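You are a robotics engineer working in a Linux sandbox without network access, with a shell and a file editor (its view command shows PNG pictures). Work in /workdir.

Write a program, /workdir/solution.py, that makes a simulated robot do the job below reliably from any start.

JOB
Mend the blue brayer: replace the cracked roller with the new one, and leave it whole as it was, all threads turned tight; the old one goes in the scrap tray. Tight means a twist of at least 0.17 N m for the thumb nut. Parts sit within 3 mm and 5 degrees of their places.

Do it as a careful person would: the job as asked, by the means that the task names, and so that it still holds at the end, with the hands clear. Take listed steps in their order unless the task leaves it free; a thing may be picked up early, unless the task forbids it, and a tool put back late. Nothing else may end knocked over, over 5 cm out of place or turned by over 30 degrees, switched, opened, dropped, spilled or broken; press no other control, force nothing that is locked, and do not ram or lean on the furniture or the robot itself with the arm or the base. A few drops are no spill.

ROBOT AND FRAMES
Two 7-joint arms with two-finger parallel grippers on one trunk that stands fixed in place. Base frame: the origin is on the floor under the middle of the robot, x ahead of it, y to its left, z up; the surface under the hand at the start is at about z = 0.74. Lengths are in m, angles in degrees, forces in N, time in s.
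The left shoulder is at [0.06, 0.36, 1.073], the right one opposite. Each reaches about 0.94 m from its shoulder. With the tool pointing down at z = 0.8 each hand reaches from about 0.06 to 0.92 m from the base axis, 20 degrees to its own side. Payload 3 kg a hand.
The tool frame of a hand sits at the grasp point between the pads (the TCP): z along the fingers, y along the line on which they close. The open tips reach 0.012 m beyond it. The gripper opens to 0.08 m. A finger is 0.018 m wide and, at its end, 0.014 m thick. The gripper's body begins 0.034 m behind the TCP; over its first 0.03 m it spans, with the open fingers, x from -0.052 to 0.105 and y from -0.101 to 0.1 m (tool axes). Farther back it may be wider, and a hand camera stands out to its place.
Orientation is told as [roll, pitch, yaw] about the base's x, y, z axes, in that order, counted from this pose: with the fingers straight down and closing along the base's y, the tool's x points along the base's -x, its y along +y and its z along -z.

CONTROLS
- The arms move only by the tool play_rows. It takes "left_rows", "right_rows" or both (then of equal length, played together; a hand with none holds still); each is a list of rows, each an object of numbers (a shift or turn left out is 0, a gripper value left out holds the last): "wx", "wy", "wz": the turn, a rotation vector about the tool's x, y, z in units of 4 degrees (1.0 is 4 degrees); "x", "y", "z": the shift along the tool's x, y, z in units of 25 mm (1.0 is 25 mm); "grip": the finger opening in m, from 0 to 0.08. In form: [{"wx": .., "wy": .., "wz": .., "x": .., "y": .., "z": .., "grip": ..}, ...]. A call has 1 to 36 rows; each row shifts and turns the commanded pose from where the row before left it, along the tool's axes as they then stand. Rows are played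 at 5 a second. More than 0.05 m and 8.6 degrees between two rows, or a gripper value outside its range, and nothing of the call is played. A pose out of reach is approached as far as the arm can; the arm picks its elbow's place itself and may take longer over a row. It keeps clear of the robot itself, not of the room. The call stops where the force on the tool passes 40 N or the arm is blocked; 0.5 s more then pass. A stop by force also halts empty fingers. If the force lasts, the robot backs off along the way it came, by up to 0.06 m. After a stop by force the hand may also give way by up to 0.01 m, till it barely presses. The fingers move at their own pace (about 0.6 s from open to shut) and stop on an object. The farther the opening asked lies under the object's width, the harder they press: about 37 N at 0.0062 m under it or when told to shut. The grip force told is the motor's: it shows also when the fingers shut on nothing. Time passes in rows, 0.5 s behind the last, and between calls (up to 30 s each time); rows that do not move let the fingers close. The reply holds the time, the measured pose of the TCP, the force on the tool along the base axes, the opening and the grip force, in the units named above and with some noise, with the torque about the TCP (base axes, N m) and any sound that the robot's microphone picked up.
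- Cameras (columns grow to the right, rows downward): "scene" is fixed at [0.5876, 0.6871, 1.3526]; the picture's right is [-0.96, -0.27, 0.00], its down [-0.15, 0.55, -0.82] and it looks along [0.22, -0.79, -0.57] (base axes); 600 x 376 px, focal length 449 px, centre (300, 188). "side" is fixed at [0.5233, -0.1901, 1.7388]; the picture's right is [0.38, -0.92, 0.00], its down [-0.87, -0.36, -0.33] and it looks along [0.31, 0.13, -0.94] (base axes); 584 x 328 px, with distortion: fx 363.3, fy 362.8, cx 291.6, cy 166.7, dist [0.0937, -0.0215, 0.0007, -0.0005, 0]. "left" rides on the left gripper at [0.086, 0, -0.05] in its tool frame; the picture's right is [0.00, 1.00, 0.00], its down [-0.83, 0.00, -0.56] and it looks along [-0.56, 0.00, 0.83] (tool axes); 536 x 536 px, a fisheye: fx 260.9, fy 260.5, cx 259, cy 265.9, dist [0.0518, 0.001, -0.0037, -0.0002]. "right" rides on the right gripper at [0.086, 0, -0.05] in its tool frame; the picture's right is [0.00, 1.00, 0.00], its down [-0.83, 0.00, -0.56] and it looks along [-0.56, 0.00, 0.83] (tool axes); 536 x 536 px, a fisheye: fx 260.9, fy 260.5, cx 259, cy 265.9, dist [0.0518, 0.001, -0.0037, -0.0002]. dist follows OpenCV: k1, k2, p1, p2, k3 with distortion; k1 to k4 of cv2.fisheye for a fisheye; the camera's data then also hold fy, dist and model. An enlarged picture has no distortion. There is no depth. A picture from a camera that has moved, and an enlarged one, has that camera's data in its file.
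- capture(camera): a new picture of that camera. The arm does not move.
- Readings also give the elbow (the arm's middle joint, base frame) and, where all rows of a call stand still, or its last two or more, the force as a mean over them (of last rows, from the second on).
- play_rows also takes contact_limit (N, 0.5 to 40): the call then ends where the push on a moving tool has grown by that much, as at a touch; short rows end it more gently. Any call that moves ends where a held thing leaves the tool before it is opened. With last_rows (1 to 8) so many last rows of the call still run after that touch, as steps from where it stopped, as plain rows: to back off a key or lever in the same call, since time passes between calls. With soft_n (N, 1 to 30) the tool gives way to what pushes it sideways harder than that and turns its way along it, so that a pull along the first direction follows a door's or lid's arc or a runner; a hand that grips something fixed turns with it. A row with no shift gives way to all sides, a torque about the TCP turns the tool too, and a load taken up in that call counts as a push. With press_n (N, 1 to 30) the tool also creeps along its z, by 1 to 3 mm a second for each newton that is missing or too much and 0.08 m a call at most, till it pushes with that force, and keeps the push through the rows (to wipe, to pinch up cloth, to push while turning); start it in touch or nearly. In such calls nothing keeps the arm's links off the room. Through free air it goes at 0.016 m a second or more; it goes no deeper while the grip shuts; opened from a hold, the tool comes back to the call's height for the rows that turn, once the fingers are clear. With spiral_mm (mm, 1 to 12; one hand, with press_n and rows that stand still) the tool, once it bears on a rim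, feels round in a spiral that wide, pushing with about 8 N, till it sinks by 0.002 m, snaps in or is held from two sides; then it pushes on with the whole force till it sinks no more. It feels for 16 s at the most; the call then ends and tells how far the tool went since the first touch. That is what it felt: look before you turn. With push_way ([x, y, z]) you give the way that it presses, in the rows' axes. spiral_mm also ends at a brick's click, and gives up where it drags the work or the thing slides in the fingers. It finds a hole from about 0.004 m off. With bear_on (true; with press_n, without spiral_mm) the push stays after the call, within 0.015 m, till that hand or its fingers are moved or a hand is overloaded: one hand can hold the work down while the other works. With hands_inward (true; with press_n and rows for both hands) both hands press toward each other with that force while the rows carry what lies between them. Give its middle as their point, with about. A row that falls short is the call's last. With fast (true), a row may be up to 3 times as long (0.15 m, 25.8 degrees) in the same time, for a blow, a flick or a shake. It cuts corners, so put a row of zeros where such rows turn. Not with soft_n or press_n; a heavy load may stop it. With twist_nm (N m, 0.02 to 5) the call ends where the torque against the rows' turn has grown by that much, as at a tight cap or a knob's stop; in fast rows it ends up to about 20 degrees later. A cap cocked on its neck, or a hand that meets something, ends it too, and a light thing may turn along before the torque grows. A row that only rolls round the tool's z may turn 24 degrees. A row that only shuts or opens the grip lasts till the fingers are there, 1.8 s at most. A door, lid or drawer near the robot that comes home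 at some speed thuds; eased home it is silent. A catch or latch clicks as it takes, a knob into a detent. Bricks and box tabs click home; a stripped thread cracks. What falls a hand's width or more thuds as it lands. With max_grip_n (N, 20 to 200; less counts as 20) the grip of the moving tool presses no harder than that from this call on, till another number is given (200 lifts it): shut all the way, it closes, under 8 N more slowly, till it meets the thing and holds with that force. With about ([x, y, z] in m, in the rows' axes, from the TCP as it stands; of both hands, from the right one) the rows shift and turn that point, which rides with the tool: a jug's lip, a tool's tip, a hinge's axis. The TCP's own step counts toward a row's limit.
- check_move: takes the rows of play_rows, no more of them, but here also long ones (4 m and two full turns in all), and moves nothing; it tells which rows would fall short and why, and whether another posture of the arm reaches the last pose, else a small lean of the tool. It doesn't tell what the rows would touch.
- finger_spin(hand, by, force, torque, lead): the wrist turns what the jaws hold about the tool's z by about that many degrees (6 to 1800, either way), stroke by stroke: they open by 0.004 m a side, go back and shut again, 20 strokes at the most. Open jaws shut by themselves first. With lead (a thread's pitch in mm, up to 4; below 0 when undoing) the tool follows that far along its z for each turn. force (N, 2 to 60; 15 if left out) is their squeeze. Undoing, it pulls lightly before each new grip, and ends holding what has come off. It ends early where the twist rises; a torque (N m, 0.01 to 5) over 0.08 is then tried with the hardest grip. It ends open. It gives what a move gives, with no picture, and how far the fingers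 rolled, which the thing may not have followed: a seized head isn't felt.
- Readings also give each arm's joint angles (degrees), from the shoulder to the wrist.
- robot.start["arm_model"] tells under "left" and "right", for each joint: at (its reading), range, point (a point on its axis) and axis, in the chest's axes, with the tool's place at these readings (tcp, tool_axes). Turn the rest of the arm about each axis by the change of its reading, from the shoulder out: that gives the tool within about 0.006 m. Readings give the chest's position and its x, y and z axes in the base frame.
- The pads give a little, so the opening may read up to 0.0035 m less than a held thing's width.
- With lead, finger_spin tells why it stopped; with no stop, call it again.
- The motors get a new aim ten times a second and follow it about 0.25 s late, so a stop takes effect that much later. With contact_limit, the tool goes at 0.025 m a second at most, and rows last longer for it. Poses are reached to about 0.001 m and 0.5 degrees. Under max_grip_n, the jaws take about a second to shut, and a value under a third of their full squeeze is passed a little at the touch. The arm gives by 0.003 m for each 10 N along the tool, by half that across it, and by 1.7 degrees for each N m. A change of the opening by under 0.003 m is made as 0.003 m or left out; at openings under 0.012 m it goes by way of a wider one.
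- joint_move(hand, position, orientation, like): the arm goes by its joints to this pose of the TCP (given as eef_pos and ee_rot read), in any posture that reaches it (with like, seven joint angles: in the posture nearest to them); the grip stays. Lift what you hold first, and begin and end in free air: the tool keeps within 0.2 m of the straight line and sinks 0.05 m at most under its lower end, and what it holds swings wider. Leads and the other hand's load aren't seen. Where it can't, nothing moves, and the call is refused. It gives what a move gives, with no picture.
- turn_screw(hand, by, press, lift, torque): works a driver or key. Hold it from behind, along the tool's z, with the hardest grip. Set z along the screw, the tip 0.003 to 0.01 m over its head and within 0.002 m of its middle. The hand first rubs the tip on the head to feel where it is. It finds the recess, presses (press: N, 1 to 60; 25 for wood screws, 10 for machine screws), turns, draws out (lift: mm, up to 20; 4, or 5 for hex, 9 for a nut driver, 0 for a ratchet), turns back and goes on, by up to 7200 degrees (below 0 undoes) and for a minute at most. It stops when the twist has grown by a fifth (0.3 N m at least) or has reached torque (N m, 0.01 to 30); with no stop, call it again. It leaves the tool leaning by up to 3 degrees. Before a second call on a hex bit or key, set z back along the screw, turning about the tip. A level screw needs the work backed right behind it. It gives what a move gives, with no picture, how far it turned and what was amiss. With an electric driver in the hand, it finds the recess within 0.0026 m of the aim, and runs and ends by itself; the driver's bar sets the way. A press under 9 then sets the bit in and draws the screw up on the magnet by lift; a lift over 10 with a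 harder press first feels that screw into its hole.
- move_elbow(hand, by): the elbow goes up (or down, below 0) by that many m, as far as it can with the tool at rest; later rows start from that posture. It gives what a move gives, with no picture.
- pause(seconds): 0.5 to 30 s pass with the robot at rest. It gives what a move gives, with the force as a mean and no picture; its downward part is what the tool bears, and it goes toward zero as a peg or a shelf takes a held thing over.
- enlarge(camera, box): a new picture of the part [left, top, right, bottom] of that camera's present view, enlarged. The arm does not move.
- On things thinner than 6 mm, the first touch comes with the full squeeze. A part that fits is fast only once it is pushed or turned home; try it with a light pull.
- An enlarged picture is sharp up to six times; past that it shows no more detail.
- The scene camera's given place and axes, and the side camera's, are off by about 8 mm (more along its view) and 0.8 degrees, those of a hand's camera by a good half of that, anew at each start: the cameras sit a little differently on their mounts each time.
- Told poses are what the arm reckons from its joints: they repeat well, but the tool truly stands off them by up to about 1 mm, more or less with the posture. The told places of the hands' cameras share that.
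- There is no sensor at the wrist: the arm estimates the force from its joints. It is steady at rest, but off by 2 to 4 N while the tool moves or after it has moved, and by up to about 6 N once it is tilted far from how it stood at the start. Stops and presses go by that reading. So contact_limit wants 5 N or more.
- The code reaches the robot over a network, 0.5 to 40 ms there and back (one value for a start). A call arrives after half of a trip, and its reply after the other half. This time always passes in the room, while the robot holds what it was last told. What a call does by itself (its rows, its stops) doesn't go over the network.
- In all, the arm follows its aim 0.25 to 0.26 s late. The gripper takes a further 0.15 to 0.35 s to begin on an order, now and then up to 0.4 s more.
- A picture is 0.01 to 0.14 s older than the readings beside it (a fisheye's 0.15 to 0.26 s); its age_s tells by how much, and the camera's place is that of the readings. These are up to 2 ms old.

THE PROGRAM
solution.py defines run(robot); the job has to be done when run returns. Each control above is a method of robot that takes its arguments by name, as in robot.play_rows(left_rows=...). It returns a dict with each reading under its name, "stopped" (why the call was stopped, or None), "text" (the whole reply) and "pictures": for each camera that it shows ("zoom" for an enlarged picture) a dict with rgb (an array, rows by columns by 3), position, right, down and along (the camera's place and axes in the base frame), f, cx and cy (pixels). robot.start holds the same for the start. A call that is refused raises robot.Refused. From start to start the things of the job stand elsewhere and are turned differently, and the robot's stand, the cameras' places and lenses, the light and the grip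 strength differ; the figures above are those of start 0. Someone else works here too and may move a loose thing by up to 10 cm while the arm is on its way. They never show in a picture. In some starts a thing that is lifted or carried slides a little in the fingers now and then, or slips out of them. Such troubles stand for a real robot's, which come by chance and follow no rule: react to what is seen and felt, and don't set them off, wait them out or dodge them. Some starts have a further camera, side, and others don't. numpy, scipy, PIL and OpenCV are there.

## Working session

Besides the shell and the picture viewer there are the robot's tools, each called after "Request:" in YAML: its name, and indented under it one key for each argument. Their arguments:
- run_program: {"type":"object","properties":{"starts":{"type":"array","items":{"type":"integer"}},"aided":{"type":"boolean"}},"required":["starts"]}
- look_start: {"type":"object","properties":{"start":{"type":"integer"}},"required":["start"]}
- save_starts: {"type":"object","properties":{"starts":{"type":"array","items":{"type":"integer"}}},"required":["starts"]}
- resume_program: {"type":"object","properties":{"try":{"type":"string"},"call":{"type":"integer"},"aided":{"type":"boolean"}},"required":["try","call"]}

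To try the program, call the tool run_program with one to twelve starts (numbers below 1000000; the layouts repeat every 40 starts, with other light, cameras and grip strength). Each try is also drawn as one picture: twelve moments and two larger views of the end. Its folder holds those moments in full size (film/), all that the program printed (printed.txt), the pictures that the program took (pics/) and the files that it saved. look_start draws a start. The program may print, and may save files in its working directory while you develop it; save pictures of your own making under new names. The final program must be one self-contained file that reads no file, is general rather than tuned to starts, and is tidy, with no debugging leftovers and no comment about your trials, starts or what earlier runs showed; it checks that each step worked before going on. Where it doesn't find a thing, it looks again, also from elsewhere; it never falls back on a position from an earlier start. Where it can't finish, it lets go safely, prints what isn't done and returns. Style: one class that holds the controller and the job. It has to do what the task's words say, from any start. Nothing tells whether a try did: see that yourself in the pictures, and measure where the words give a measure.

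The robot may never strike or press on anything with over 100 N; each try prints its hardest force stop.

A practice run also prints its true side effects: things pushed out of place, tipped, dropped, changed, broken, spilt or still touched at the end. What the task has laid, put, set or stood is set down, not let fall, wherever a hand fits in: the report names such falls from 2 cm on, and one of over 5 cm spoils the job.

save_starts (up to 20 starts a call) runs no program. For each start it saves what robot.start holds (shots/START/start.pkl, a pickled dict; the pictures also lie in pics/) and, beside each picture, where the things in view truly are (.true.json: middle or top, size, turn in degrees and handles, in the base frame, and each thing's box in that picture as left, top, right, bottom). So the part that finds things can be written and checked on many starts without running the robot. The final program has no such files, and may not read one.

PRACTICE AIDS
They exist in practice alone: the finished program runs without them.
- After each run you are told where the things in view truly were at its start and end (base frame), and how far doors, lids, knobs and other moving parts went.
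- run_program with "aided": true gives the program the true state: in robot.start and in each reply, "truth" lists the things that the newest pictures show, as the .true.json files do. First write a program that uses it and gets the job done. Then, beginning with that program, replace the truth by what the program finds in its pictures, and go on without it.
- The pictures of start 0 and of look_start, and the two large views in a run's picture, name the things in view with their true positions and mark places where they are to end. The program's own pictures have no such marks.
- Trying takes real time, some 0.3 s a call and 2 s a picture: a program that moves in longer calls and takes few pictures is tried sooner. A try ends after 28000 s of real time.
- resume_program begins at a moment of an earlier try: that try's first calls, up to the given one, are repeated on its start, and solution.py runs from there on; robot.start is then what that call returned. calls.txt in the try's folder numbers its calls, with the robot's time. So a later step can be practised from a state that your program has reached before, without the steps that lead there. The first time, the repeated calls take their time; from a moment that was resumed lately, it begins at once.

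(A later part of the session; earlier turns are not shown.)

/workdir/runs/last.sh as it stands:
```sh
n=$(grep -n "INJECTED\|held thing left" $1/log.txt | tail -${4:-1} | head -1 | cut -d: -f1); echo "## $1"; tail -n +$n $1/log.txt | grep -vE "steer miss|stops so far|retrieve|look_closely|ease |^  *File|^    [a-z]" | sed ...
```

Request:
run_program:
  starts: [400,402,404,405,407,408,412,415,417,421,424,427]
  aided: true

```text
start 400: the program ran to its end; ended at 1527 s after 905 calls; force stops 0; side effects: none; picture: runs/037_start400/film.png
truly, at the start (base frame, m): brayer frame middle [0.789, -0.077, 0.766], turned -17.0 degrees; new roller middle [0.941, -0.281, 0.762], turned -37.0 degrees; keeper plate middle [0.769, -0.139, 0.786], turned -17.0 degrees; thumb nut middle [0.728, -0.102, 0.789], turned -17.0 degrees; thumb nut middle [0.824, -0.132, 0.789], turned -17.0 degrees; cracked roller middle [0.764, -0.157, 0.77], turned -17.0 degrees; scrap top [0.81, 0.2, 0.744], turned -87.0 degrees; scrap tray middle [0.81, 0.2, 0.755], turned -87.0 degrees; roller cradle middle [0.81, -0.34, 0.758], turned 0.0 degrees
truly, at the end (base frame, m): brayer frame middle [0.788, -0.076, 0.766], turned -18.0 degrees; new roller middle [0.763, -0.157, 0.77], turned -18.0 degrees; keeper plate middle [0.769, -0.138, 0.786], turned -18.0 degrees; thumb nut middle [0.727, -0.101, 0.789], turned -67.0 degrees; thumb nut middle [0.823, -0.131, 0.789], turned -11.0 degrees; cracked roller middle [0.811, 0.207, 0.766], turned 3.0 degrees; scrap top [0.811, 0.201, 0.744], turned -87.0 degrees; roller cradle middle [0.81, -0.34, 0.758], turned 0.0 degrees; scrap tray middle [0.811, 0.201, 0.755], turned -87.0 degrees
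done

start 402: the program ran to its end; ended at 1097 s after 653 calls; force stops 0; side effects: br nut0 on the floor; picture: runs/037_start402/film.png
truly, at the start (base frame, m): brayer frame middle [0.635, -0.133, 0.766], turned -5.0 degrees; new roller middle [0.82, -0.096, 0.762], turned 105.0 degrees; keeper plate middle [0.629, -0.197, 0.786], turned -5.0 degrees; thumb nut middle [0.581, -0.171, 0.789], turned -5.0 degrees; thumb nut middle [0.681, -0.179, 0.789], turned -5.0 degrees; cracked roller middle [0.628, -0.217, 0.77], turned -5.0 degrees; scrap top [0.71, 0.15, 0.744], turned -87.0 degrees; scrap tray middle [0.71, 0.15, 0.755], turned -87.0 degrees; roller cradle middle [0.71, -0.39, 0.758], turned 0.0 degrees
truly, at the end (base frame, m): brayer frame middle [0.645, -0.126, 0.766], turned -15.0 degrees; new roller middle [0.623, -0.208, 0.77], turned -15.0 degrees; keeper plate middle [0.628, -0.189, 0.786], turned -15.0 degrees; thumb nut middle [0.885, 1.426, 0.013], turned 78.0 degrees; thumb nut middle [0.754, -0.23, 0.748], turned -12.0 degrees; cracked roller middle [0.709, 0.15, 0.766], turned 3.0 degrees; scrap top [0.71, 0.15, 0.744], turned -87.0 degrees; roller cradle middle [0.71, -0.39, 0.758], turned 0.0 degrees; scrap tray middle [0.71, 0.15, 0.755], turned -87.0 degrees
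FAILED step 9 call 652 RuntimeError: the near thumb nut is nowhere to be seen

start 404: the program ran to its end; ended at 1287 s after 737 calls; force stops 0; side effects: none; picture: runs/037_start404/film.png
truly, at the start (base frame, m): brayer frame middle [0.703, -0.113, 0.766], turned 4.0 degrees; new roller middle [0.751, -0.282, 0.762], turned -21.0 degrees; keeper plate middle [0.708, -0.178, 0.786], turned 4.0 degrees; thumb nut middle [0.656, -0.159, 0.789], turned 4.0 degrees; thumb nut middle [0.756, -0.152, 0.789], turned 4.0 degrees; cracked roller middle [0.709, -0.197, 0.77], turned 4.0 degrees; scrap top [0.71, 0.15, 0.744], turned -87.0 degrees; roller cradle middle [0.718, -0.388, 0.758], turned 16.0 degrees; scrap tray middle [0.71, 0.15, 0.755], turned -87.0 degrees; leaflet middle [0.96, -0.068, 0.873], turned -94.0 degrees
truly, at the end (base frame, m): brayer frame middle [0.703, -0.113, 0.766], turned 4.0 degrees; new roller middle [0.71, -0.197, 0.77], turned 4.0 degrees; keeper plate middle [0.709, -0.178, 0.786], turned 4.0 degrees; thumb nut middle [0.656, -0.159, 0.789], turned 22.0 degrees; thumb nut middle [0.756, -0.152, 0.789], turned 10.0 degrees; cracked roller middle [0.705, 0.151, 0.766], turned 157.0 degrees; scrap top [0.709, 0.15, 0.744], turned -87.0 degrees; roller cradle middle [0.718, -0.388, 0.758], turned 16.0 degrees; scrap tray middle [0.709, 0.15, 0.755], turned -87.0 degrees
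done

start 405: the program ran to its end; ended at 1597 s after 914 calls; force stops 0; side effects: none; picture: runs/037_start405/film.png
truly, at the start (base frame, m): brayer frame middle [0.743, 0.037, 0.766], turned -23.0 degrees; new roller middle [0.691, -0.165, 0.762], turned 162.0 degrees; keeper plate middle [0.718, -0.022, 0.786], turned -23.0 degrees; thumb nut middle [0.681, 0.018, 0.789], turned -23.0 degrees; thumb nut middle [0.773, -0.021, 0.789], turned -23.0 degrees; cracked roller middle [0.711, -0.04, 0.77], turned -23.0 degrees; scrap top [0.76, 0.25, 0.744], turned -87.0 degrees; roller cradle middle [0.76, -0.29, 0.758], turned 0.0 degrees; scrap tray middle [0.76, 0.25, 0.755], turned -87.0 degrees
truly, at the end (base frame, m): brayer frame middle [0.744, 0.037, 0.766], turned -23.0 degrees; new roller middle [0.711, -0.041, 0.77], turned 157.0 degrees; keeper plate middle [0.719, -0.023, 0.786], turned -23.0 degrees; thumb nut middle [0.681, 0.018, 0.789], turned -26.0 degrees; thumb nut middle [0.773, -0.021, 0.789], turned -27.0 degrees; cracked roller middle [0.761, 0.25, 0.766], turned 3.0 degrees; scrap top [0.76, 0.25, 0.744], turned -87.0 degrees; roller cradle middle [0.761, -0.29, 0.758], turned 0.0 degrees; scrap tray middle [0.76, 0.25, 0.755], turned -87.0 degrees
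done

start 407: the program ran to its end; ended at 1630 s after 932 calls; force stops 0; side effects: none; picture: runs/037_start407/film.png
truly, at the start (base frame, m): brayer frame middle [0.771, -0.013, 0.766], turned 9.0 degrees; new roller middle [0.861, -0.261, 0.767], turned 61.0 degrees; keeper plate middle [0.78, -0.076, 0.786], turned 9.0 degrees; thumb nut middle [0.728, -0.062, 0.789], turned 9.0 degrees; thumb nut middle [0.826, -0.046, 0.789], turned 9.0 degrees; cracked roller middle [0.783, -0.096, 0.77], turned 9.0 degrees; scrap top [0.76, 0.25, 0.744], turned -87.0 degrees; scrap tray middle [0.76, 0.25, 0.755], turned -87.0 degrees; roller cradle middle [0.823, -0.32, 0.758], turned -26.0 degrees
truly, at the end (base frame, m): brayer frame middle [0.771, -0.012, 0.766], turned 9.0 degrees; new roller middle [0.784, -0.095, 0.77], turned 8.0 degrees; keeper plate middle [0.782, -0.076, 0.786], turned 9.0 degrees; thumb nut middle [0.728, -0.061, 0.789], turned -4.0 degrees; thumb nut middle [0.827, -0.046, 0.789], turned 49.0 degrees; cracked roller middle [0.759, 0.251, 0.766], turned 3.0 degrees; scrap top [0.76, 0.251, 0.744], turned -87.0 degrees; roller cradle middle [0.823, -0.32, 0.758], turned -26.0 degrees; scrap tray middle [0.76, 0.251, 0.755], turned -87.0 degrees
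done

start 408: the program ran to its end; ended at 1818 s after 1071 calls; force stops 0; side effects: none; picture: runs/037_start408/film.png
truly, at the start (base frame, m): brayer frame middle [0.742, 0.051, 0.766], turned 46.0 degrees; new roller middle [0.768, -0.231, 0.765], turned 119.0 degrees; keeper plate middle [0.789, 0.006, 0.786], turned 46.0 degrees; thumb nut middle [0.738, -0.014, 0.789], turned 46.0 degrees; thumb nut middle [0.807, 0.057, 0.789], turned 46.0 degrees; cracked roller middle [0.803, -0.008, 0.77], turned 46.0 degrees; scrap top [0.71, 0.25, 0.744], turned -87.0 degrees; roller cradle middle [0.755, -0.325, 0.758], turned -12.0 degrees; scrap tray middle [0.71, 0.25, 0.755], turned -87.0 degrees
truly, at the end (base frame, m): brayer frame middle [0.744, 0.051, 0.766], turned 45.0 degrees; new roller middle [0.804, -0.008, 0.77], turned -135.0 degrees; keeper plate middle [0.79, 0.005, 0.786], turned 45.0 degrees; thumb nut middle [0.738, -0.014, 0.789], turned 111.0 degrees; thumb nut middle [0.809, 0.057, 0.789], turned -71.0 degrees; cracked roller middle [0.711, 0.249, 0.766], turned 3.0 degrees; scrap top [0.71, 0.25, 0.744], turned -87.0 degrees; roller cradle middle [0.755, -0.326, 0.758], turned -12.0 degrees; scrap tray middle [0.71, 0.25, 0.755], turned -87.0 degrees
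done

start 412: the program ran to its end; ended at 782 s after 436 calls; force stops 0; side effects: br worn on the floor; picture: runs/037_start412/film.png
truly, at the start (base frame, m): brayer frame middle [0.723, -0.052, 0.766], turned -20.0 degrees; new roller middle [0.826, -0.218, 0.762], turned -4.0 degrees; keeper plate middle [0.701, -0.113, 0.786], turned -20.0 degrees; thumb nut middle [0.661, -0.074, 0.789], turned -20.0 degrees; thumb nut middle [0.755, -0.108, 0.789], turned -20.0 degrees; cracked roller middle [0.694, -0.131, 0.77], turned -20.0 degrees; scrap top [0.76, 0.2, 0.744], turned -87.0 degrees; scrap tray middle [0.76, 0.2, 0.755], turned -87.0 degrees; roller cradle middle [0.76, -0.34, 0.758], turned 0.0 degrees
truly, at the end (base frame, m): brayer frame middle [0.695, -0.088, 0.766], turned -11.0 degrees; new roller middle [0.826, -0.218, 0.762], turned -4.0 degrees; keeper plate middle [0.706, -0.548, 0.75], turned 0.0 degrees; thumb nut middle [0.646, -0.326, 0.748], turned -100.0 degrees; thumb nut middle [0.746, -0.466, 0.748], turned -106.0 degrees; cracked roller middle [0.587, 0.075, 0.022], turned -167.0 degrees; scrap top [0.76, 0.2, 0.744], turned -87.0 degrees; roller cradle middle [0.76, -0.34, 0.758], turned 0.0 degrees; scrap tray middle [0.76, 0.2, 0.755], turned -87.0 degrees
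FAILED step 5 call 435 RuntimeError: the cracked roller is nowhere to be seen

start 415: the program ran to its end; ended at 1058 s after 605 calls; force stops 0; side effects: none; picture: runs/037_start415/film.png
truly, at the start (base frame, m): brayer frame middle [0.743, 0.009, 0.766], turned 0.0 degrees; new roller middle [0.771, -0.175, 0.762], turned -161.0 degrees; keeper plate middle [0.743, -0.055, 0.786], turned 0.0 degrees; thumb nut middle [0.693, -0.033, 0.789], turned 0.0 degrees; thumb nut middle [0.793, -0.032, 0.789], turned 0.0 degrees; cracked roller middle [0.743, -0.075, 0.77], turned 0.0 degrees; scrap top [0.71, 0.25, 0.744], turned -87.0 degrees; roller cradle middle [0.71, -0.29, 0.758], turned 0.0 degrees; scrap tray middle [0.71, 0.25, 0.755], turned -87.0 degrees
truly, at the end (base frame, m): brayer frame middle [0.743, 0.009, 0.766], turned 0.0 degrees; new roller middle [0.743, -0.075, 0.77], turned 180.0 degrees; keeper plate middle [0.743, -0.056, 0.786], turned 0.0 degrees; thumb nut middle [0.692, -0.033, 0.789], turned -12.0 degrees; thumb nut middle [0.792, -0.033, 0.789], turned 31.0 degrees; cracked roller middle [0.706, 0.248, 0.766], turned 3.0 degrees; scrap top [0.71, 0.25, 0.744], turned -87.0 degrees; roller cradle middle [0.71, -0.29, 0.758], turned 0.0 degrees; scrap tray middle [0.71, 0.25, 0.755], turned -87.0 degrees
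done

start 417: the program ran to its end; ended at 1738 s after 1012 calls; force stops 0; side effects: none; picture: runs/037_start417/film.png
truly, at the start (base frame, m): brayer frame middle [0.7, 0.033, 0.766], turned -15.0 degrees; new roller middle [0.64, -0.157, 0.762], turned -38.0 degrees; keeper plate middle [0.683, -0.029, 0.786], turned -15.0 degrees; thumb nut middle [0.641, 0.005, 0.789], turned -15.0 degrees; thumb nut middle [0.737, -0.02, 0.789], turned -15.0 degrees; cracked roller middle [0.678, -0.048, 0.77], turned -15.0 degrees; scrap top [0.76, 0.25, 0.744], turned -87.0 degrees; roller cradle middle [0.76, -0.29, 0.758], turned 0.0 degrees; scrap tray middle [0.76, 0.25, 0.755], turned -87.0 degrees; leaflet middle [0.99, -0.132, 0.873], turned -89.0 degrees
truly, at the end (base frame, m): brayer frame middle [0.699, 0.033, 0.766], turned -15.0 degrees; new roller middle [0.678, -0.048, 0.77], turned -15.0 degrees; keeper plate middle [0.683, -0.029, 0.786], turned -14.0 degrees; thumb nut middle [0.64, 0.005, 0.789], turned 67.0 degrees; thumb nut middle [0.736, -0.02, 0.789], turned -16.0 degrees; cracked roller middle [0.761, 0.251, 0.766], turned -178.0 degrees; scrap top [0.76, 0.252, 0.744], turned -88.0 degrees; roller cradle middle [0.76, -0.29, 0.758], turned 0.0 degrees; scrap tray middle [0.76, 0.252, 0.755], turned -88.0 degrees
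done

start 421: the program ran to its end; ended at 574 s after 312 calls; force stops 0; side effects: none; picture: runs/037_start421/film.png
truly, at the start (base frame, m): brayer frame middle [0.765, 0.14, 0.766], turned 42.0 degrees; new roller middle [0.765, -0.06, 0.762], turned 161.0 degrees; keeper plate middle [0.808, 0.092, 0.786], turned 42.0 degrees; thumb nut middle [0.755, 0.076, 0.789], turned 42.0 degrees; thumb nut middle [0.83, 0.142, 0.789], turned 42.0 degrees; cracked roller middle [0.821, 0.078, 0.77], turned 42.0 degrees; scrap top [0.81, 0.35, 0.744], turned -87.0 degrees; roller cradle middle [0.81, -0.19, 0.758], turned 0.0 degrees
truly, at the end (base frame, m): brayer frame middle [0.705, 0.013, 0.766], turned -1.0 degrees; new roller middle [0.755, -0.335, 0.762], turned -180.0 degrees; keeper plate middle [0.735, -0.437, 0.75], turned 0.0 degrees; thumb nut middle [0.714, -0.215, 0.748], turned -104.0 degrees; thumb nut middle [0.673, -0.255, 0.748], turned 13.0 degrees; cracked roller middle [0.704, -0.071, 0.77], turned -1.0 degrees; scrap top [0.81, 0.35, 0.744], turned -87.0 degrees; scrap tray middle [0.81, 0.35, 0.755], turned -87.0 degrees; roller cradle middle [0.81, -0.19, 0.758], turned 0.0 degrees
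FAILED step 5 call 311 RuntimeError: there is no room to lay the cracked roller down

start 424: the program ran to its end; ended at 1585 s after 877 calls; force stops 0; side effects: none; picture: runs/037_start424/film.png
truly, at the start (base frame, m): brayer frame middle [0.68, -0.121, 0.766], turned -30.0 degrees; new roller middle [0.596, -0.29, 0.762], turned -8.0 degrees; keeper plate middle [0.647, -0.176, 0.786], turned -30.0 degrees; thumb nut middle [0.615, -0.132, 0.789], turned -30.0 degrees; thumb nut middle [0.702, -0.182, 0.789], turned -30.0 degrees; cracked roller middle [0.638, -0.193, 0.77], turned -30.0 degrees; scrap top [0.71, 0.15, 0.744], turned -87.0 degrees; scrap tray middle [0.71, 0.15, 0.755], turned -87.0 degrees; roller cradle middle [0.71, -0.39, 0.758], turned 0.0 degrees
truly, at the end (base frame, m): brayer frame middle [0.68, -0.121, 0.766], turned -30.0 degrees; new roller middle [0.638, -0.193, 0.77], turned -30.0 degrees; keeper plate middle [0.648, -0.177, 0.786], turned -30.0 degrees; thumb nut middle [0.616, -0.132, 0.789], turned 78.0 degrees; thumb nut middle [0.702, -0.182, 0.789], turned 0.0 degrees; cracked roller middle [0.71, 0.151, 0.766], turned 3.0 degrees; scrap top [0.71, 0.15, 0.744], turned -87.0 degrees; roller cradle middle [0.71, -0.39, 0.758], turned 0.0 degrees; scrap tray middle [0.71, 0.15, 0.755], turned -87.0 degrees
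done

start 427: the program ran to its end; ended at 1524 s after 933 calls; force stops 0; side effects: none; picture: runs/037_start427/film.png
truly, at the start (base frame, m): brayer frame middle [0.721, 0.016, 0.766], turned -38.0 degrees; new roller middle [0.622, -0.179, 0.762], turned 15.0 degrees; keeper plate middle [0.682, -0.035, 0.786], turned -38.0 degrees; thumb nut middle [0.656, 0.014, 0.789], turned -38.0 degrees; thumb nut middle [0.735, -0.048, 0.789], turned -38.0 degrees; cracked roller middle [0.67, -0.05, 0.77], turned -38.0 degrees; scrap top [0.71, 0.25, 0.744], turned -87.0 degrees; scrap tray middle [0.71, 0.25, 0.755], turned -87.0 degrees; roller cradle middle [0.71, -0.29, 0.758], turned 0.0 degrees
truly, at the end (base frame, m): brayer frame middle [0.608, 0.043, 0.766], turned 9.0 degrees; new roller middle [0.623, -0.04, 0.77], turned 10.0 degrees; keeper plate middle [0.619, -0.021, 0.786], turned 9.0 degrees; thumb nut middle [0.686, -0.244, 0.754], turned -72.0 degrees; thumb nut middle [0.566, -0.007, 0.789], turned -80.0 degrees; cracked roller middle [0.71, 0.249, 0.766], turned -177.0 degrees; scrap top [0.71, 0.25, 0.744], turned -87.0 degrees; roller cradle middle [0.71, -0.29, 0.758], turned 0.0 degrees; scrap tray middle [0.71, 0.25, 0.755], turned -87.0 degrees
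FAILED step 10 call 928 RuntimeError: the far thumb nut would not go where it belongs
```

```bash
cd /workdir/runs; echo "## 421"; grep -E "INJECTED|held thing" 037_start421/log.txt | cut -c1-120; awk '/STEP 5/{p=1} p' 037_start421/log.txt | sed 's/  */ /g' | cut -c1-170 | head -20; bash last.sh 037_start412 1,3p 170; grep -B8 "INJECTED" 037_start412/log.txt | tail -9 | cut -c1-170;  bash last.sh 037_start402 1,3p 170; grep -E "INJECTED|held thing" 037_start427/log.txt | cut -c1-120; awk '/STEP 10/{p=1} p' 037_start427/log.txt | grep -E "INJECTED|held thing| take | lay |tip_up|set_aside|insert|spot .* True" | sed 's/ thumb nut//; s/  */ /g' | cut -c1-130 | head -70
```

```text
## 421
 242  454.1   INJECTED slip 20 22 [ 674.7 -255.2  751.2][-0.  -0.1 90.1]
 311 563.8 =========== STEP 5 cpu 59 [-8.2, 50.1, 30.5, 96.3, -5.9, 34.1, -74.4] [-16.5, 12.7, 4.6, 121.0, -1.3, 46.4, -10.8]
 311 563.8 bring cracked roller
 311 563.8 choose_bench -> [705.1 -29.2 740. ][-0. 0. -0.9] gaps 0.0502 0.0365 F [-0.7, -0.3, 0.4]
 311 563.8 set_aside cracked roller [Way(left,[809. 351.6 771.9][ 180. 0. -176.9]),Way(left,[789.1 350.5 771.9][ 180. 0. -176.9])]
 311 563.8 FAILED
Traceback (most recent call last):
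 File "solution.py", line 1929, in run
 pickle.dump((i,s.state()),open('state%02d.pkl'%i,'wb')); s.say('=========== STEP',i,'cpu %.0f'%time.process_time(),s.readings['left_joint angles'],s.readings['right_join
 ~~~~~~~~^^
 File "solution.py", line 1766, in scrap_old_roller
 self.bring(self.old)
 ~~~~~~~~~~^^^^^^^^^^
 File "solution.py", line 1945, in f
 try: out=getattr(Mender,name)(s,*a,**k)
 ~~~~~~~~~~~~~~~~~~~~^^^^^^^^^^
 File "solution.py", line 1516, in bring
 self.set_aside(item, ends)
 ~~~~~~~~~~~~~~^^^^^^^^^^^^
 File "solution.py", line 1945, in f
 try: out=getattr(Mender,name)(s,*a,**k)
## 037_start412
 305 552.9 INJECTED slip 15 27 [658. -31.1 801.6][ 4.5 -8.1 51.8]
 306 553.6 ! {} None ['heard: thud'] F [0.8, -0.6, -1.4] [0.1, -0.4, -0.6] T [0.21, 0.09, -0.04]
 307 554.9 ! {} None ['heard: thud, thud'] F [0.9, -1.2, 0.3] [0.0, -0.4, -0.8] T [0.15, 0.0, -0.04]
 294  524.2  set_aside cracked roller [Way(left,[759.1 199.9 771.9][ 180.     0.  -176.8]),Way(left,[779.  201.  771.9][ 180.     0.  -176.8])]
 294  524.2   take cracked roller Way(right,[ 678.5 -174.5  776.4][155.   -0.  169.3])
 299  541.2    match brayer 1 True share [0.72] step [-0.8 -0.1 -0.  -0.   0.   0. ] err[-0.2 -0.4 -0. ] yaw -10.7/-11.0 tilt 0
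 302  543.6     steer miss 3 [-0.1  0.3 -0.7 -0.1 -0.  -0.2]
 303  547.0     ease right [ 677.7 -174.4  776.4][155.   -0.  169.3] -> 0.0005 gaps 0.0504 0.0563 F [-0.7, -1.5, 0.7]
 304  548.6    close_on right [ 677.7 -174.4  776.4][155.   -0.  169.3] -> True gaps 0.0504 0.043 F [-1.1, -1.3, 0.9]
 304  548.6   take -> True
 304  548.6   lay [646.   54.  761.9][ 0.  0. 90.]
 305  552.9    INJECTED slip 15 27 [658.  -31.1 801.6][ 4.5 -8.1 51.8]
## 037_start402
 598 1003.1 INJECTED slip over seat [ 585.4 -154.6 794.4][ 0. 0. 75.7]
 599 1003.8 ! {} None ['heard: thud, thud'] F [0.2, 0.3, -0.3] [3.5, 0.7, -0.5] T [-0.05, 0.05, 0.16]
 602 1007.6 find near
 222  408.1   INJECTED slip 2 15 [ 781.3 -113.5  800.2][  0.4   0.2 102.5]
 282  507.5   INJECTED slip 6 35 [ 729.5 -158.1  800.6][-0.1 -0.2  1.9]
 363  641.1   INJECTED slip 10 27 [652.7 114.4 778.8][ -0.1  -0.1 -42.5]
 420  718.2   INJECTED slip 12 14 [ 726.3 -110.7  805.6][24.8  0.1 -5.1]
 497  823.9   INJECTED slip 12 33 [ 686.  -235.2  773.3][ 0.   0.1 42.3]
 528  879.1    ! {} stopped in row 5 (right hand): the held thing left the tool; the commanded pose is now the measured 
 552  924.6    ! {} stopped in row 10 (right hand): the held thing left the tool; the commanded pose is now the measured
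 625 1020.5   INJECTED slip over seat [681.2 -65.7 794.2][ 0.1  0.2 85. ]
 656 1090.1     ! {} stopped in row 8 (right hand): the held thing left the tool; the commanded pose is now the measured
 832 1416.0 take far Way(right,[ 754.6 -185. 761.5][ 180. 0. -120.])
 840 1425.0 spot right far True [ 688.4 -245.4 740. ][-0. -0. -0.] err[ 2.4 -1.4 -6. ] yaw -0.0/-72.0 tilt 0 cpu 0.6 [0.63]
 840 1425.0 take -> False
 840 1425.0 take far Way(right,[ 688.4 -245.4 761.5][-180. 0. 180.])
 848 1433.0 spot right far True [ 688.4 -245.2 740. ][-0. -0. -0.] err[ 2.4 -1.2 -6. ] yaw -0.0/-72.0 tilt 0 cpu 0.7 [0.65]
 848 1433.0 take -> False
 848 1433.0 take far Way(right,[ 688.4 -245.2 761.5][-180. 0. 180.])
 856 1441.0 spot right far True [ 688.5 -245.3 740. ][-0. -0. -0.] err[ 2.5 -1.3 -6. ] yaw -0.0/-72.0 tilt 0 cpu 0.7 [0.64]
 856 1441.0 take -> False
 856 1441.0 take far Way(right,[ 688.5 -245.3 761.5][-180. 0. 180.])
 864 1448.9 spot right far True [ 688.5 -245.4 740. ][-0. -0. -0.] err[ 2.5 -1.4 -6. ] yaw -0.0/-72.0 tilt 0 cpu 0.7 [0.64]
 864 1448.9 take -> False
 864 1448.9 take far Way(right,[ 688.5 -245.4 761.5][-180. 0. 180.])
 872 1456.9 spot right far True [ 688.5 -245.3 740. ][-0. -0. -0.] err[ 2.5 -1.3 -6. ] yaw -0.0/-72.0 tilt 0 cpu 0.7 [0.68]
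 872 1456.9 take -> False
 872 1456.9 take far Way(right,[ 688.5 -245.3 761.5][-180. 0. 180.])
 880 1464.8 spot right far True [ 688.2 -245.2 740. ][-0. -0. -0.] err[ 2.2 -1.2 -6. ] yaw -0.0/-72.0 tilt 0 cpu 0.7 [0.67]
 880 1464.8 take -> False
 880 1464.8 take far Way(right,[ 688.2 -245.2 761.5][-180. 0. 180.])
 888 1472.8 spot right far True [ 688.6 -245. 740. ][-0. -0. -0.] err[ 2.6 -1. -6. ] yaw -0.0/-72.0 tilt 0 cpu 0.7 [0.67]
 888 1472.8 take -> False
 888 1472.8 take far Way(right,[ 688.6 -245. 761.5][-180. 0. 180.])
 896 1480.8 spot right far True [ 688.2 -245.1 740. ][-0. -0. -0.] err[ 2.2 -1.1 -6. ] yaw -0.0/-72.0 tilt 0 cpu 0.7 [0.66]
 896 1480.8 take -> False
 896 1480.8 take far Way(right,[ 688.2 -245.1 761.5][-180. 0. 180.])
 904 1488.9 spot right far True [ 688.3 -245.2 740. ][-0. -0. 0.] err[ 2.3 -1.2 -6. ] yaw 0.0/-72.0 tilt 0 cpu 0.7 [0.64]
 904 1488.9 take -> False
 904 1488.9 take far Way(right,[ 688.3 -245.2 761.5][-180. 0. -180.])
 912 1496.9 spot right far True [ 688.4 -245.3 740. ][-0. -0. -0.] err[ 2.4 -1.3 -6. ] yaw -0.0/-72.0 tilt 0 cpu 0.7 [0.66]
 912 1496.9 take -> False
 912 1496.9 take far Way(right,[ 688.4 -245.3 761.5][-180. 0. 180.])
 920 1505.6 spot right far True [ 688.4 -245.3 740. ][-0. -0. -0.] err[ 2.4 -1.3 -6. ] yaw -0.0/-72.0 tilt 0 cpu 0.7 [0.64]
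 920 1505.6 take -> False
 920 1505.6 take far Way(right,[ 688.4 -245.3 761.5][-180. 0. 180.])
 928 1514.3 spot right far True [ 688.4 -245.3 740. ][-0. -0. -0.] err[ 2.4 -1.3 -6. ] yaw -0.0/-72.0 tilt 0 cpu 0.7 [0.65]
 928 1514.3 take -> False
```

```bash
cd /workdir/src; wc -l *.py; grep -n "def " main.py plan.py find.py | head -200
```

```text
     7 build.py
    33 data.py
    31 dbg.py
   144 debug.py
   180 e1.py
    32 e10.py
    18 e11.py
    24 e12.py
    22 e2.py
    12 e3.py
    95 e4.py
    14 e5.py
    11 e6.py
    56 e7.py
    29 e8.py
    13 e9.py
     7 ed.py
    84 find.py
   141 fit.py
   231 geo.py
  1090 main.py
   102 mock.py
   144 parts.py
   124 plan.py
    17 t1.py
    27 t10.py
    17 t11.py
    24 t12.py
    23 t13.py
    16 t14.py
     8 t15.py
    15 t16.py
     8 t17.py
    14 t18.py
    11 t19.py
    58 t2.py
    22 t20.py
    12 t21.py
    10 t22.py
    12 t23.py
    10 t24.py
    21 t25.py
     7 t26.py
    19 t27.py
    26 t28.py
    26 t29.py
    25 t3.py
    15 t30.py
    13 t31.py
    13 t32.py
    40 t33.py
    32 t34.py
    14 t35.py
    15 t36.py
    17 t37.py
    13 t38.py
    14 t39.py
    15 t4.py
    21 t40.py
    21 t41.py
     7 t42.py
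    13 t43.py
     8 t5.py
    22 t6.py
    19 t7.py
    12 t8.py
    29 t9.py
    16 vw.py
    62 x17.py
    25 x18.py
    45 x19.py
    21 x20.py
    14 x21.py
    24 x22.py
    14 x23.py
    11 x24.py
    21 xarm.py
    66 xctl.py
  3744 total
main.py:9:    def __init__(self, robot):
main.py:29:    def call(self, control, **arguments):
main.py:36:    def tool(self, hand):
main.py:40:    def gap(self, hand):
main.py:43:    def play(self, hand, rows, **options):
main.py:53:    def glide(self, hand, goals, step, **options):
main.py:62:    def steer(self, hand, goal):
main.py:69:    def ease(self, hand, goal):
main.py:79:    def set_jaws(self, hand, opening):
main.py:83:    def risk(self, item, corners):
main.py:91:    def detour(self, hand, goal):
main.py:102:    def route(self, hand, goal):
main.py:124:    def follow(self, hand, goal):
main.py:138:    def swivel(self, hand):
main.py:141:    def rest(self, hand):
main.py:147:    def travel(self, hand, goal):
main.py:155:    def slipped(self):
main.py:158:    def free_hands(self):
main.py:161:    def nearest_hand(self, point):
main.py:166:    def as_view(self, hand, picture):
main.py:172:    def capture(self, hand):
main.py:179:    def look(self, hand, points):
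main.py:198:    def screen(self, views, item):
main.py:203:    def match(self, views, item, slack, pivot=None, needed=0.45):
main.py:214:    def settled(self, item, place, eye, reach=0.016):
main.py:223:    def could_lie(self, item, place):
main.py:230:    def best_lie(self, views, item, place):
main.py:235:        def refit(at, looseness, bonus):
main.py:247:    def observe(self, hand, item):
main.py:256:    def observe_neighbours(self, hand, item):
main.py:262:    def in_range(self, view, item):
main.py:268:    def candidates(self, view, plan, item, level=0.0, roll=0, pitch=0):
main.py:282:    def stray_brass(self, view, plan, item):
main.py:293:    def spot(self, hand, view, plan, item):
main.py:306:    def spot_fallen(self, hand, view, plan, item):
main.py:323:    def measure_table(self, plan):
main.py:331:    def scan(self, hand, items, measuring=False):
main.py:341:    def survey(self, items, hands=None, lookouts=LOOKOUTS):
main.py:353:    def find(self, item, hands=None):
main.py:367:    def find_fallen(self, item):
main.py:379:    def confirm(self, hand, item):
main.py:386:    def go_over(self, hand, point, turned):
main.py:395:    def look_closely(self, item):
main.py:401:    def calibrate(self, hand):
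main.py:423:    def calibrate_surely(self, hand):
main.py:432:    def mount(self, part, mounted):
main.py:440:    def obstacles(self, *ignored):
main.py:444:    def hand_room(self, hand, tool, opening, *ignored):
main.py:452:    def hidden_share(self, hand, tool, item, place, *ignored):
main.py:459:    def table_room(self, item, place):
main.py:463:    def ways(self, item, place, among=None, opening=None, spins=None):
main.py:490:    def seat_of(self, part):
main.py:493:    def in_seat(self, part):
main.py:496:    def on_stud(self, item):
main.py:500:    def scrap_place(self):
main.py:503:    def work_poses(self, bench):
main.py:510:    def work_space(self, bench):
main.py:514:    def good_bench(self, bench, *ignored, spare=0.0):
main.py:523:    def spare_parts(self):
main.py:526:    def choose_bench(self):
main.py:541:    def free_spot(self, item, starts, ends):
main.py:575:    def close_on(self, hand, tool, width, opening):
main.py:585:    def back_out(self, hand, opening):
main.py:590:    def approach(self, hand, tool, opening, item, lookout=None):
main.py:603:    def take(self, item, way):
main.py:618:    def regard_load(self, *more):
main.py:626:    def retrieve(self):
main.py:634:    def held_ways(self, place):
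main.py:638:    def lay(self, place):
main.py:657:    def scrap(self):
main.py:663:    def shift_room(self, item, way, opening, shift):
main.py:676:    def shift_plans(self, item, grips, opening, shifts):
main.py:689:    def roll(self, item, hand, tool, shift):
main.py:698:    def drag(self, item, hand, tool, shift):
main.py:705:    def shift_roller(self, item):
main.py:719:    def tip_up(self, item):
main.py:735:    def make_room(self, item, looked):
main.py:745:    def set_aside(self, item, ends):
main.py:763:    def goal_of(self, item):
main.py:767:    def delivered(self, item):
main.py:775:    def bring(self, item):
main.py:803:    def sight_seat(self, part, views):
main.py:807:    def seat_points(self, part):
main.py:811:    def insert(self):
main.py:815:        def over(height):
main.py:818:        def height():
main.py:849:    def seated(self, hand, part):
main.py:858:    def roll_to(self, yaw, step=24):
main.py:862:    def open_round(self, part, yaw):
main.py:869:    def regrip(self, part, yaw, *more):
main.py:876:    def nut_rise(self, part):
main.py:890:    def reach_nut(self, part):
main.py:904:    def renew_hold(self, part):
main.py:915:    def turn_up(self, part, strokes):
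main.py:920:    def unscrew(self, part):
main.py:934:    def lift_off(self, part):
main.py:951:    def turn_down(self, part, step, twist):
main.py:963:    def screw_down(self, part):
main.py:988:    def look_round(self):
main.py:1001:    def ready(self, part):
main.py:1008:    def bench_brayer(self):
main.py:1022:    def steady_brayer(self):
main.py:1031:    def release_brayer(self):
main.py:1037:    def open_brayer(self):
main.py:1045:    def scrap_old_roller(self):
main.py:1048:    def close_brayer(self):
main.py:1053:    def put_brayer_back(self):
main.py:1057:    def withdraw(self):
main.py:1071:    def run(self):
main.py:1089:def run(robot):
plan.py:23:def middle_yaw(hand, point):
plan.py:29:def lean_and_yaw(hand, tool):
plan.py:38:def wrist(hand, tool):
plan.py:45:def stretch(hand, tool):
plan.py:49:def arms_apart(tools, spare):
plan.py:58:def reaches(hand, tool, spare=0.0):
plan.py:62:def awkwardness(hand, tool):
plan.py:68:def plain_ways(hands, grips):
plan.py:72:def seat_ways(part):
plan.py:77:def line(hand, a, b, step):
plan.py:86:def row(a, b):
plan.py:91:def rolls(degrees, step=24):
plan.py:97:def hand_bodies(tool, opening):
plan.py:101:def lowest(bodies):
plan.py:106:def head_grips(place):
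plan.py:115:def righted(item, grasp):
plan.py:123:def least_gap(bodies, others):
find.py:9:def plan_view(view):
find.py:28:def on_table(eye, points):
find.py:33:def right_colour(view, plan, item, place):
find.py:43:def search(plan, clear, item, where, yaws, rest):
find.py:57:    def marks(way):
```

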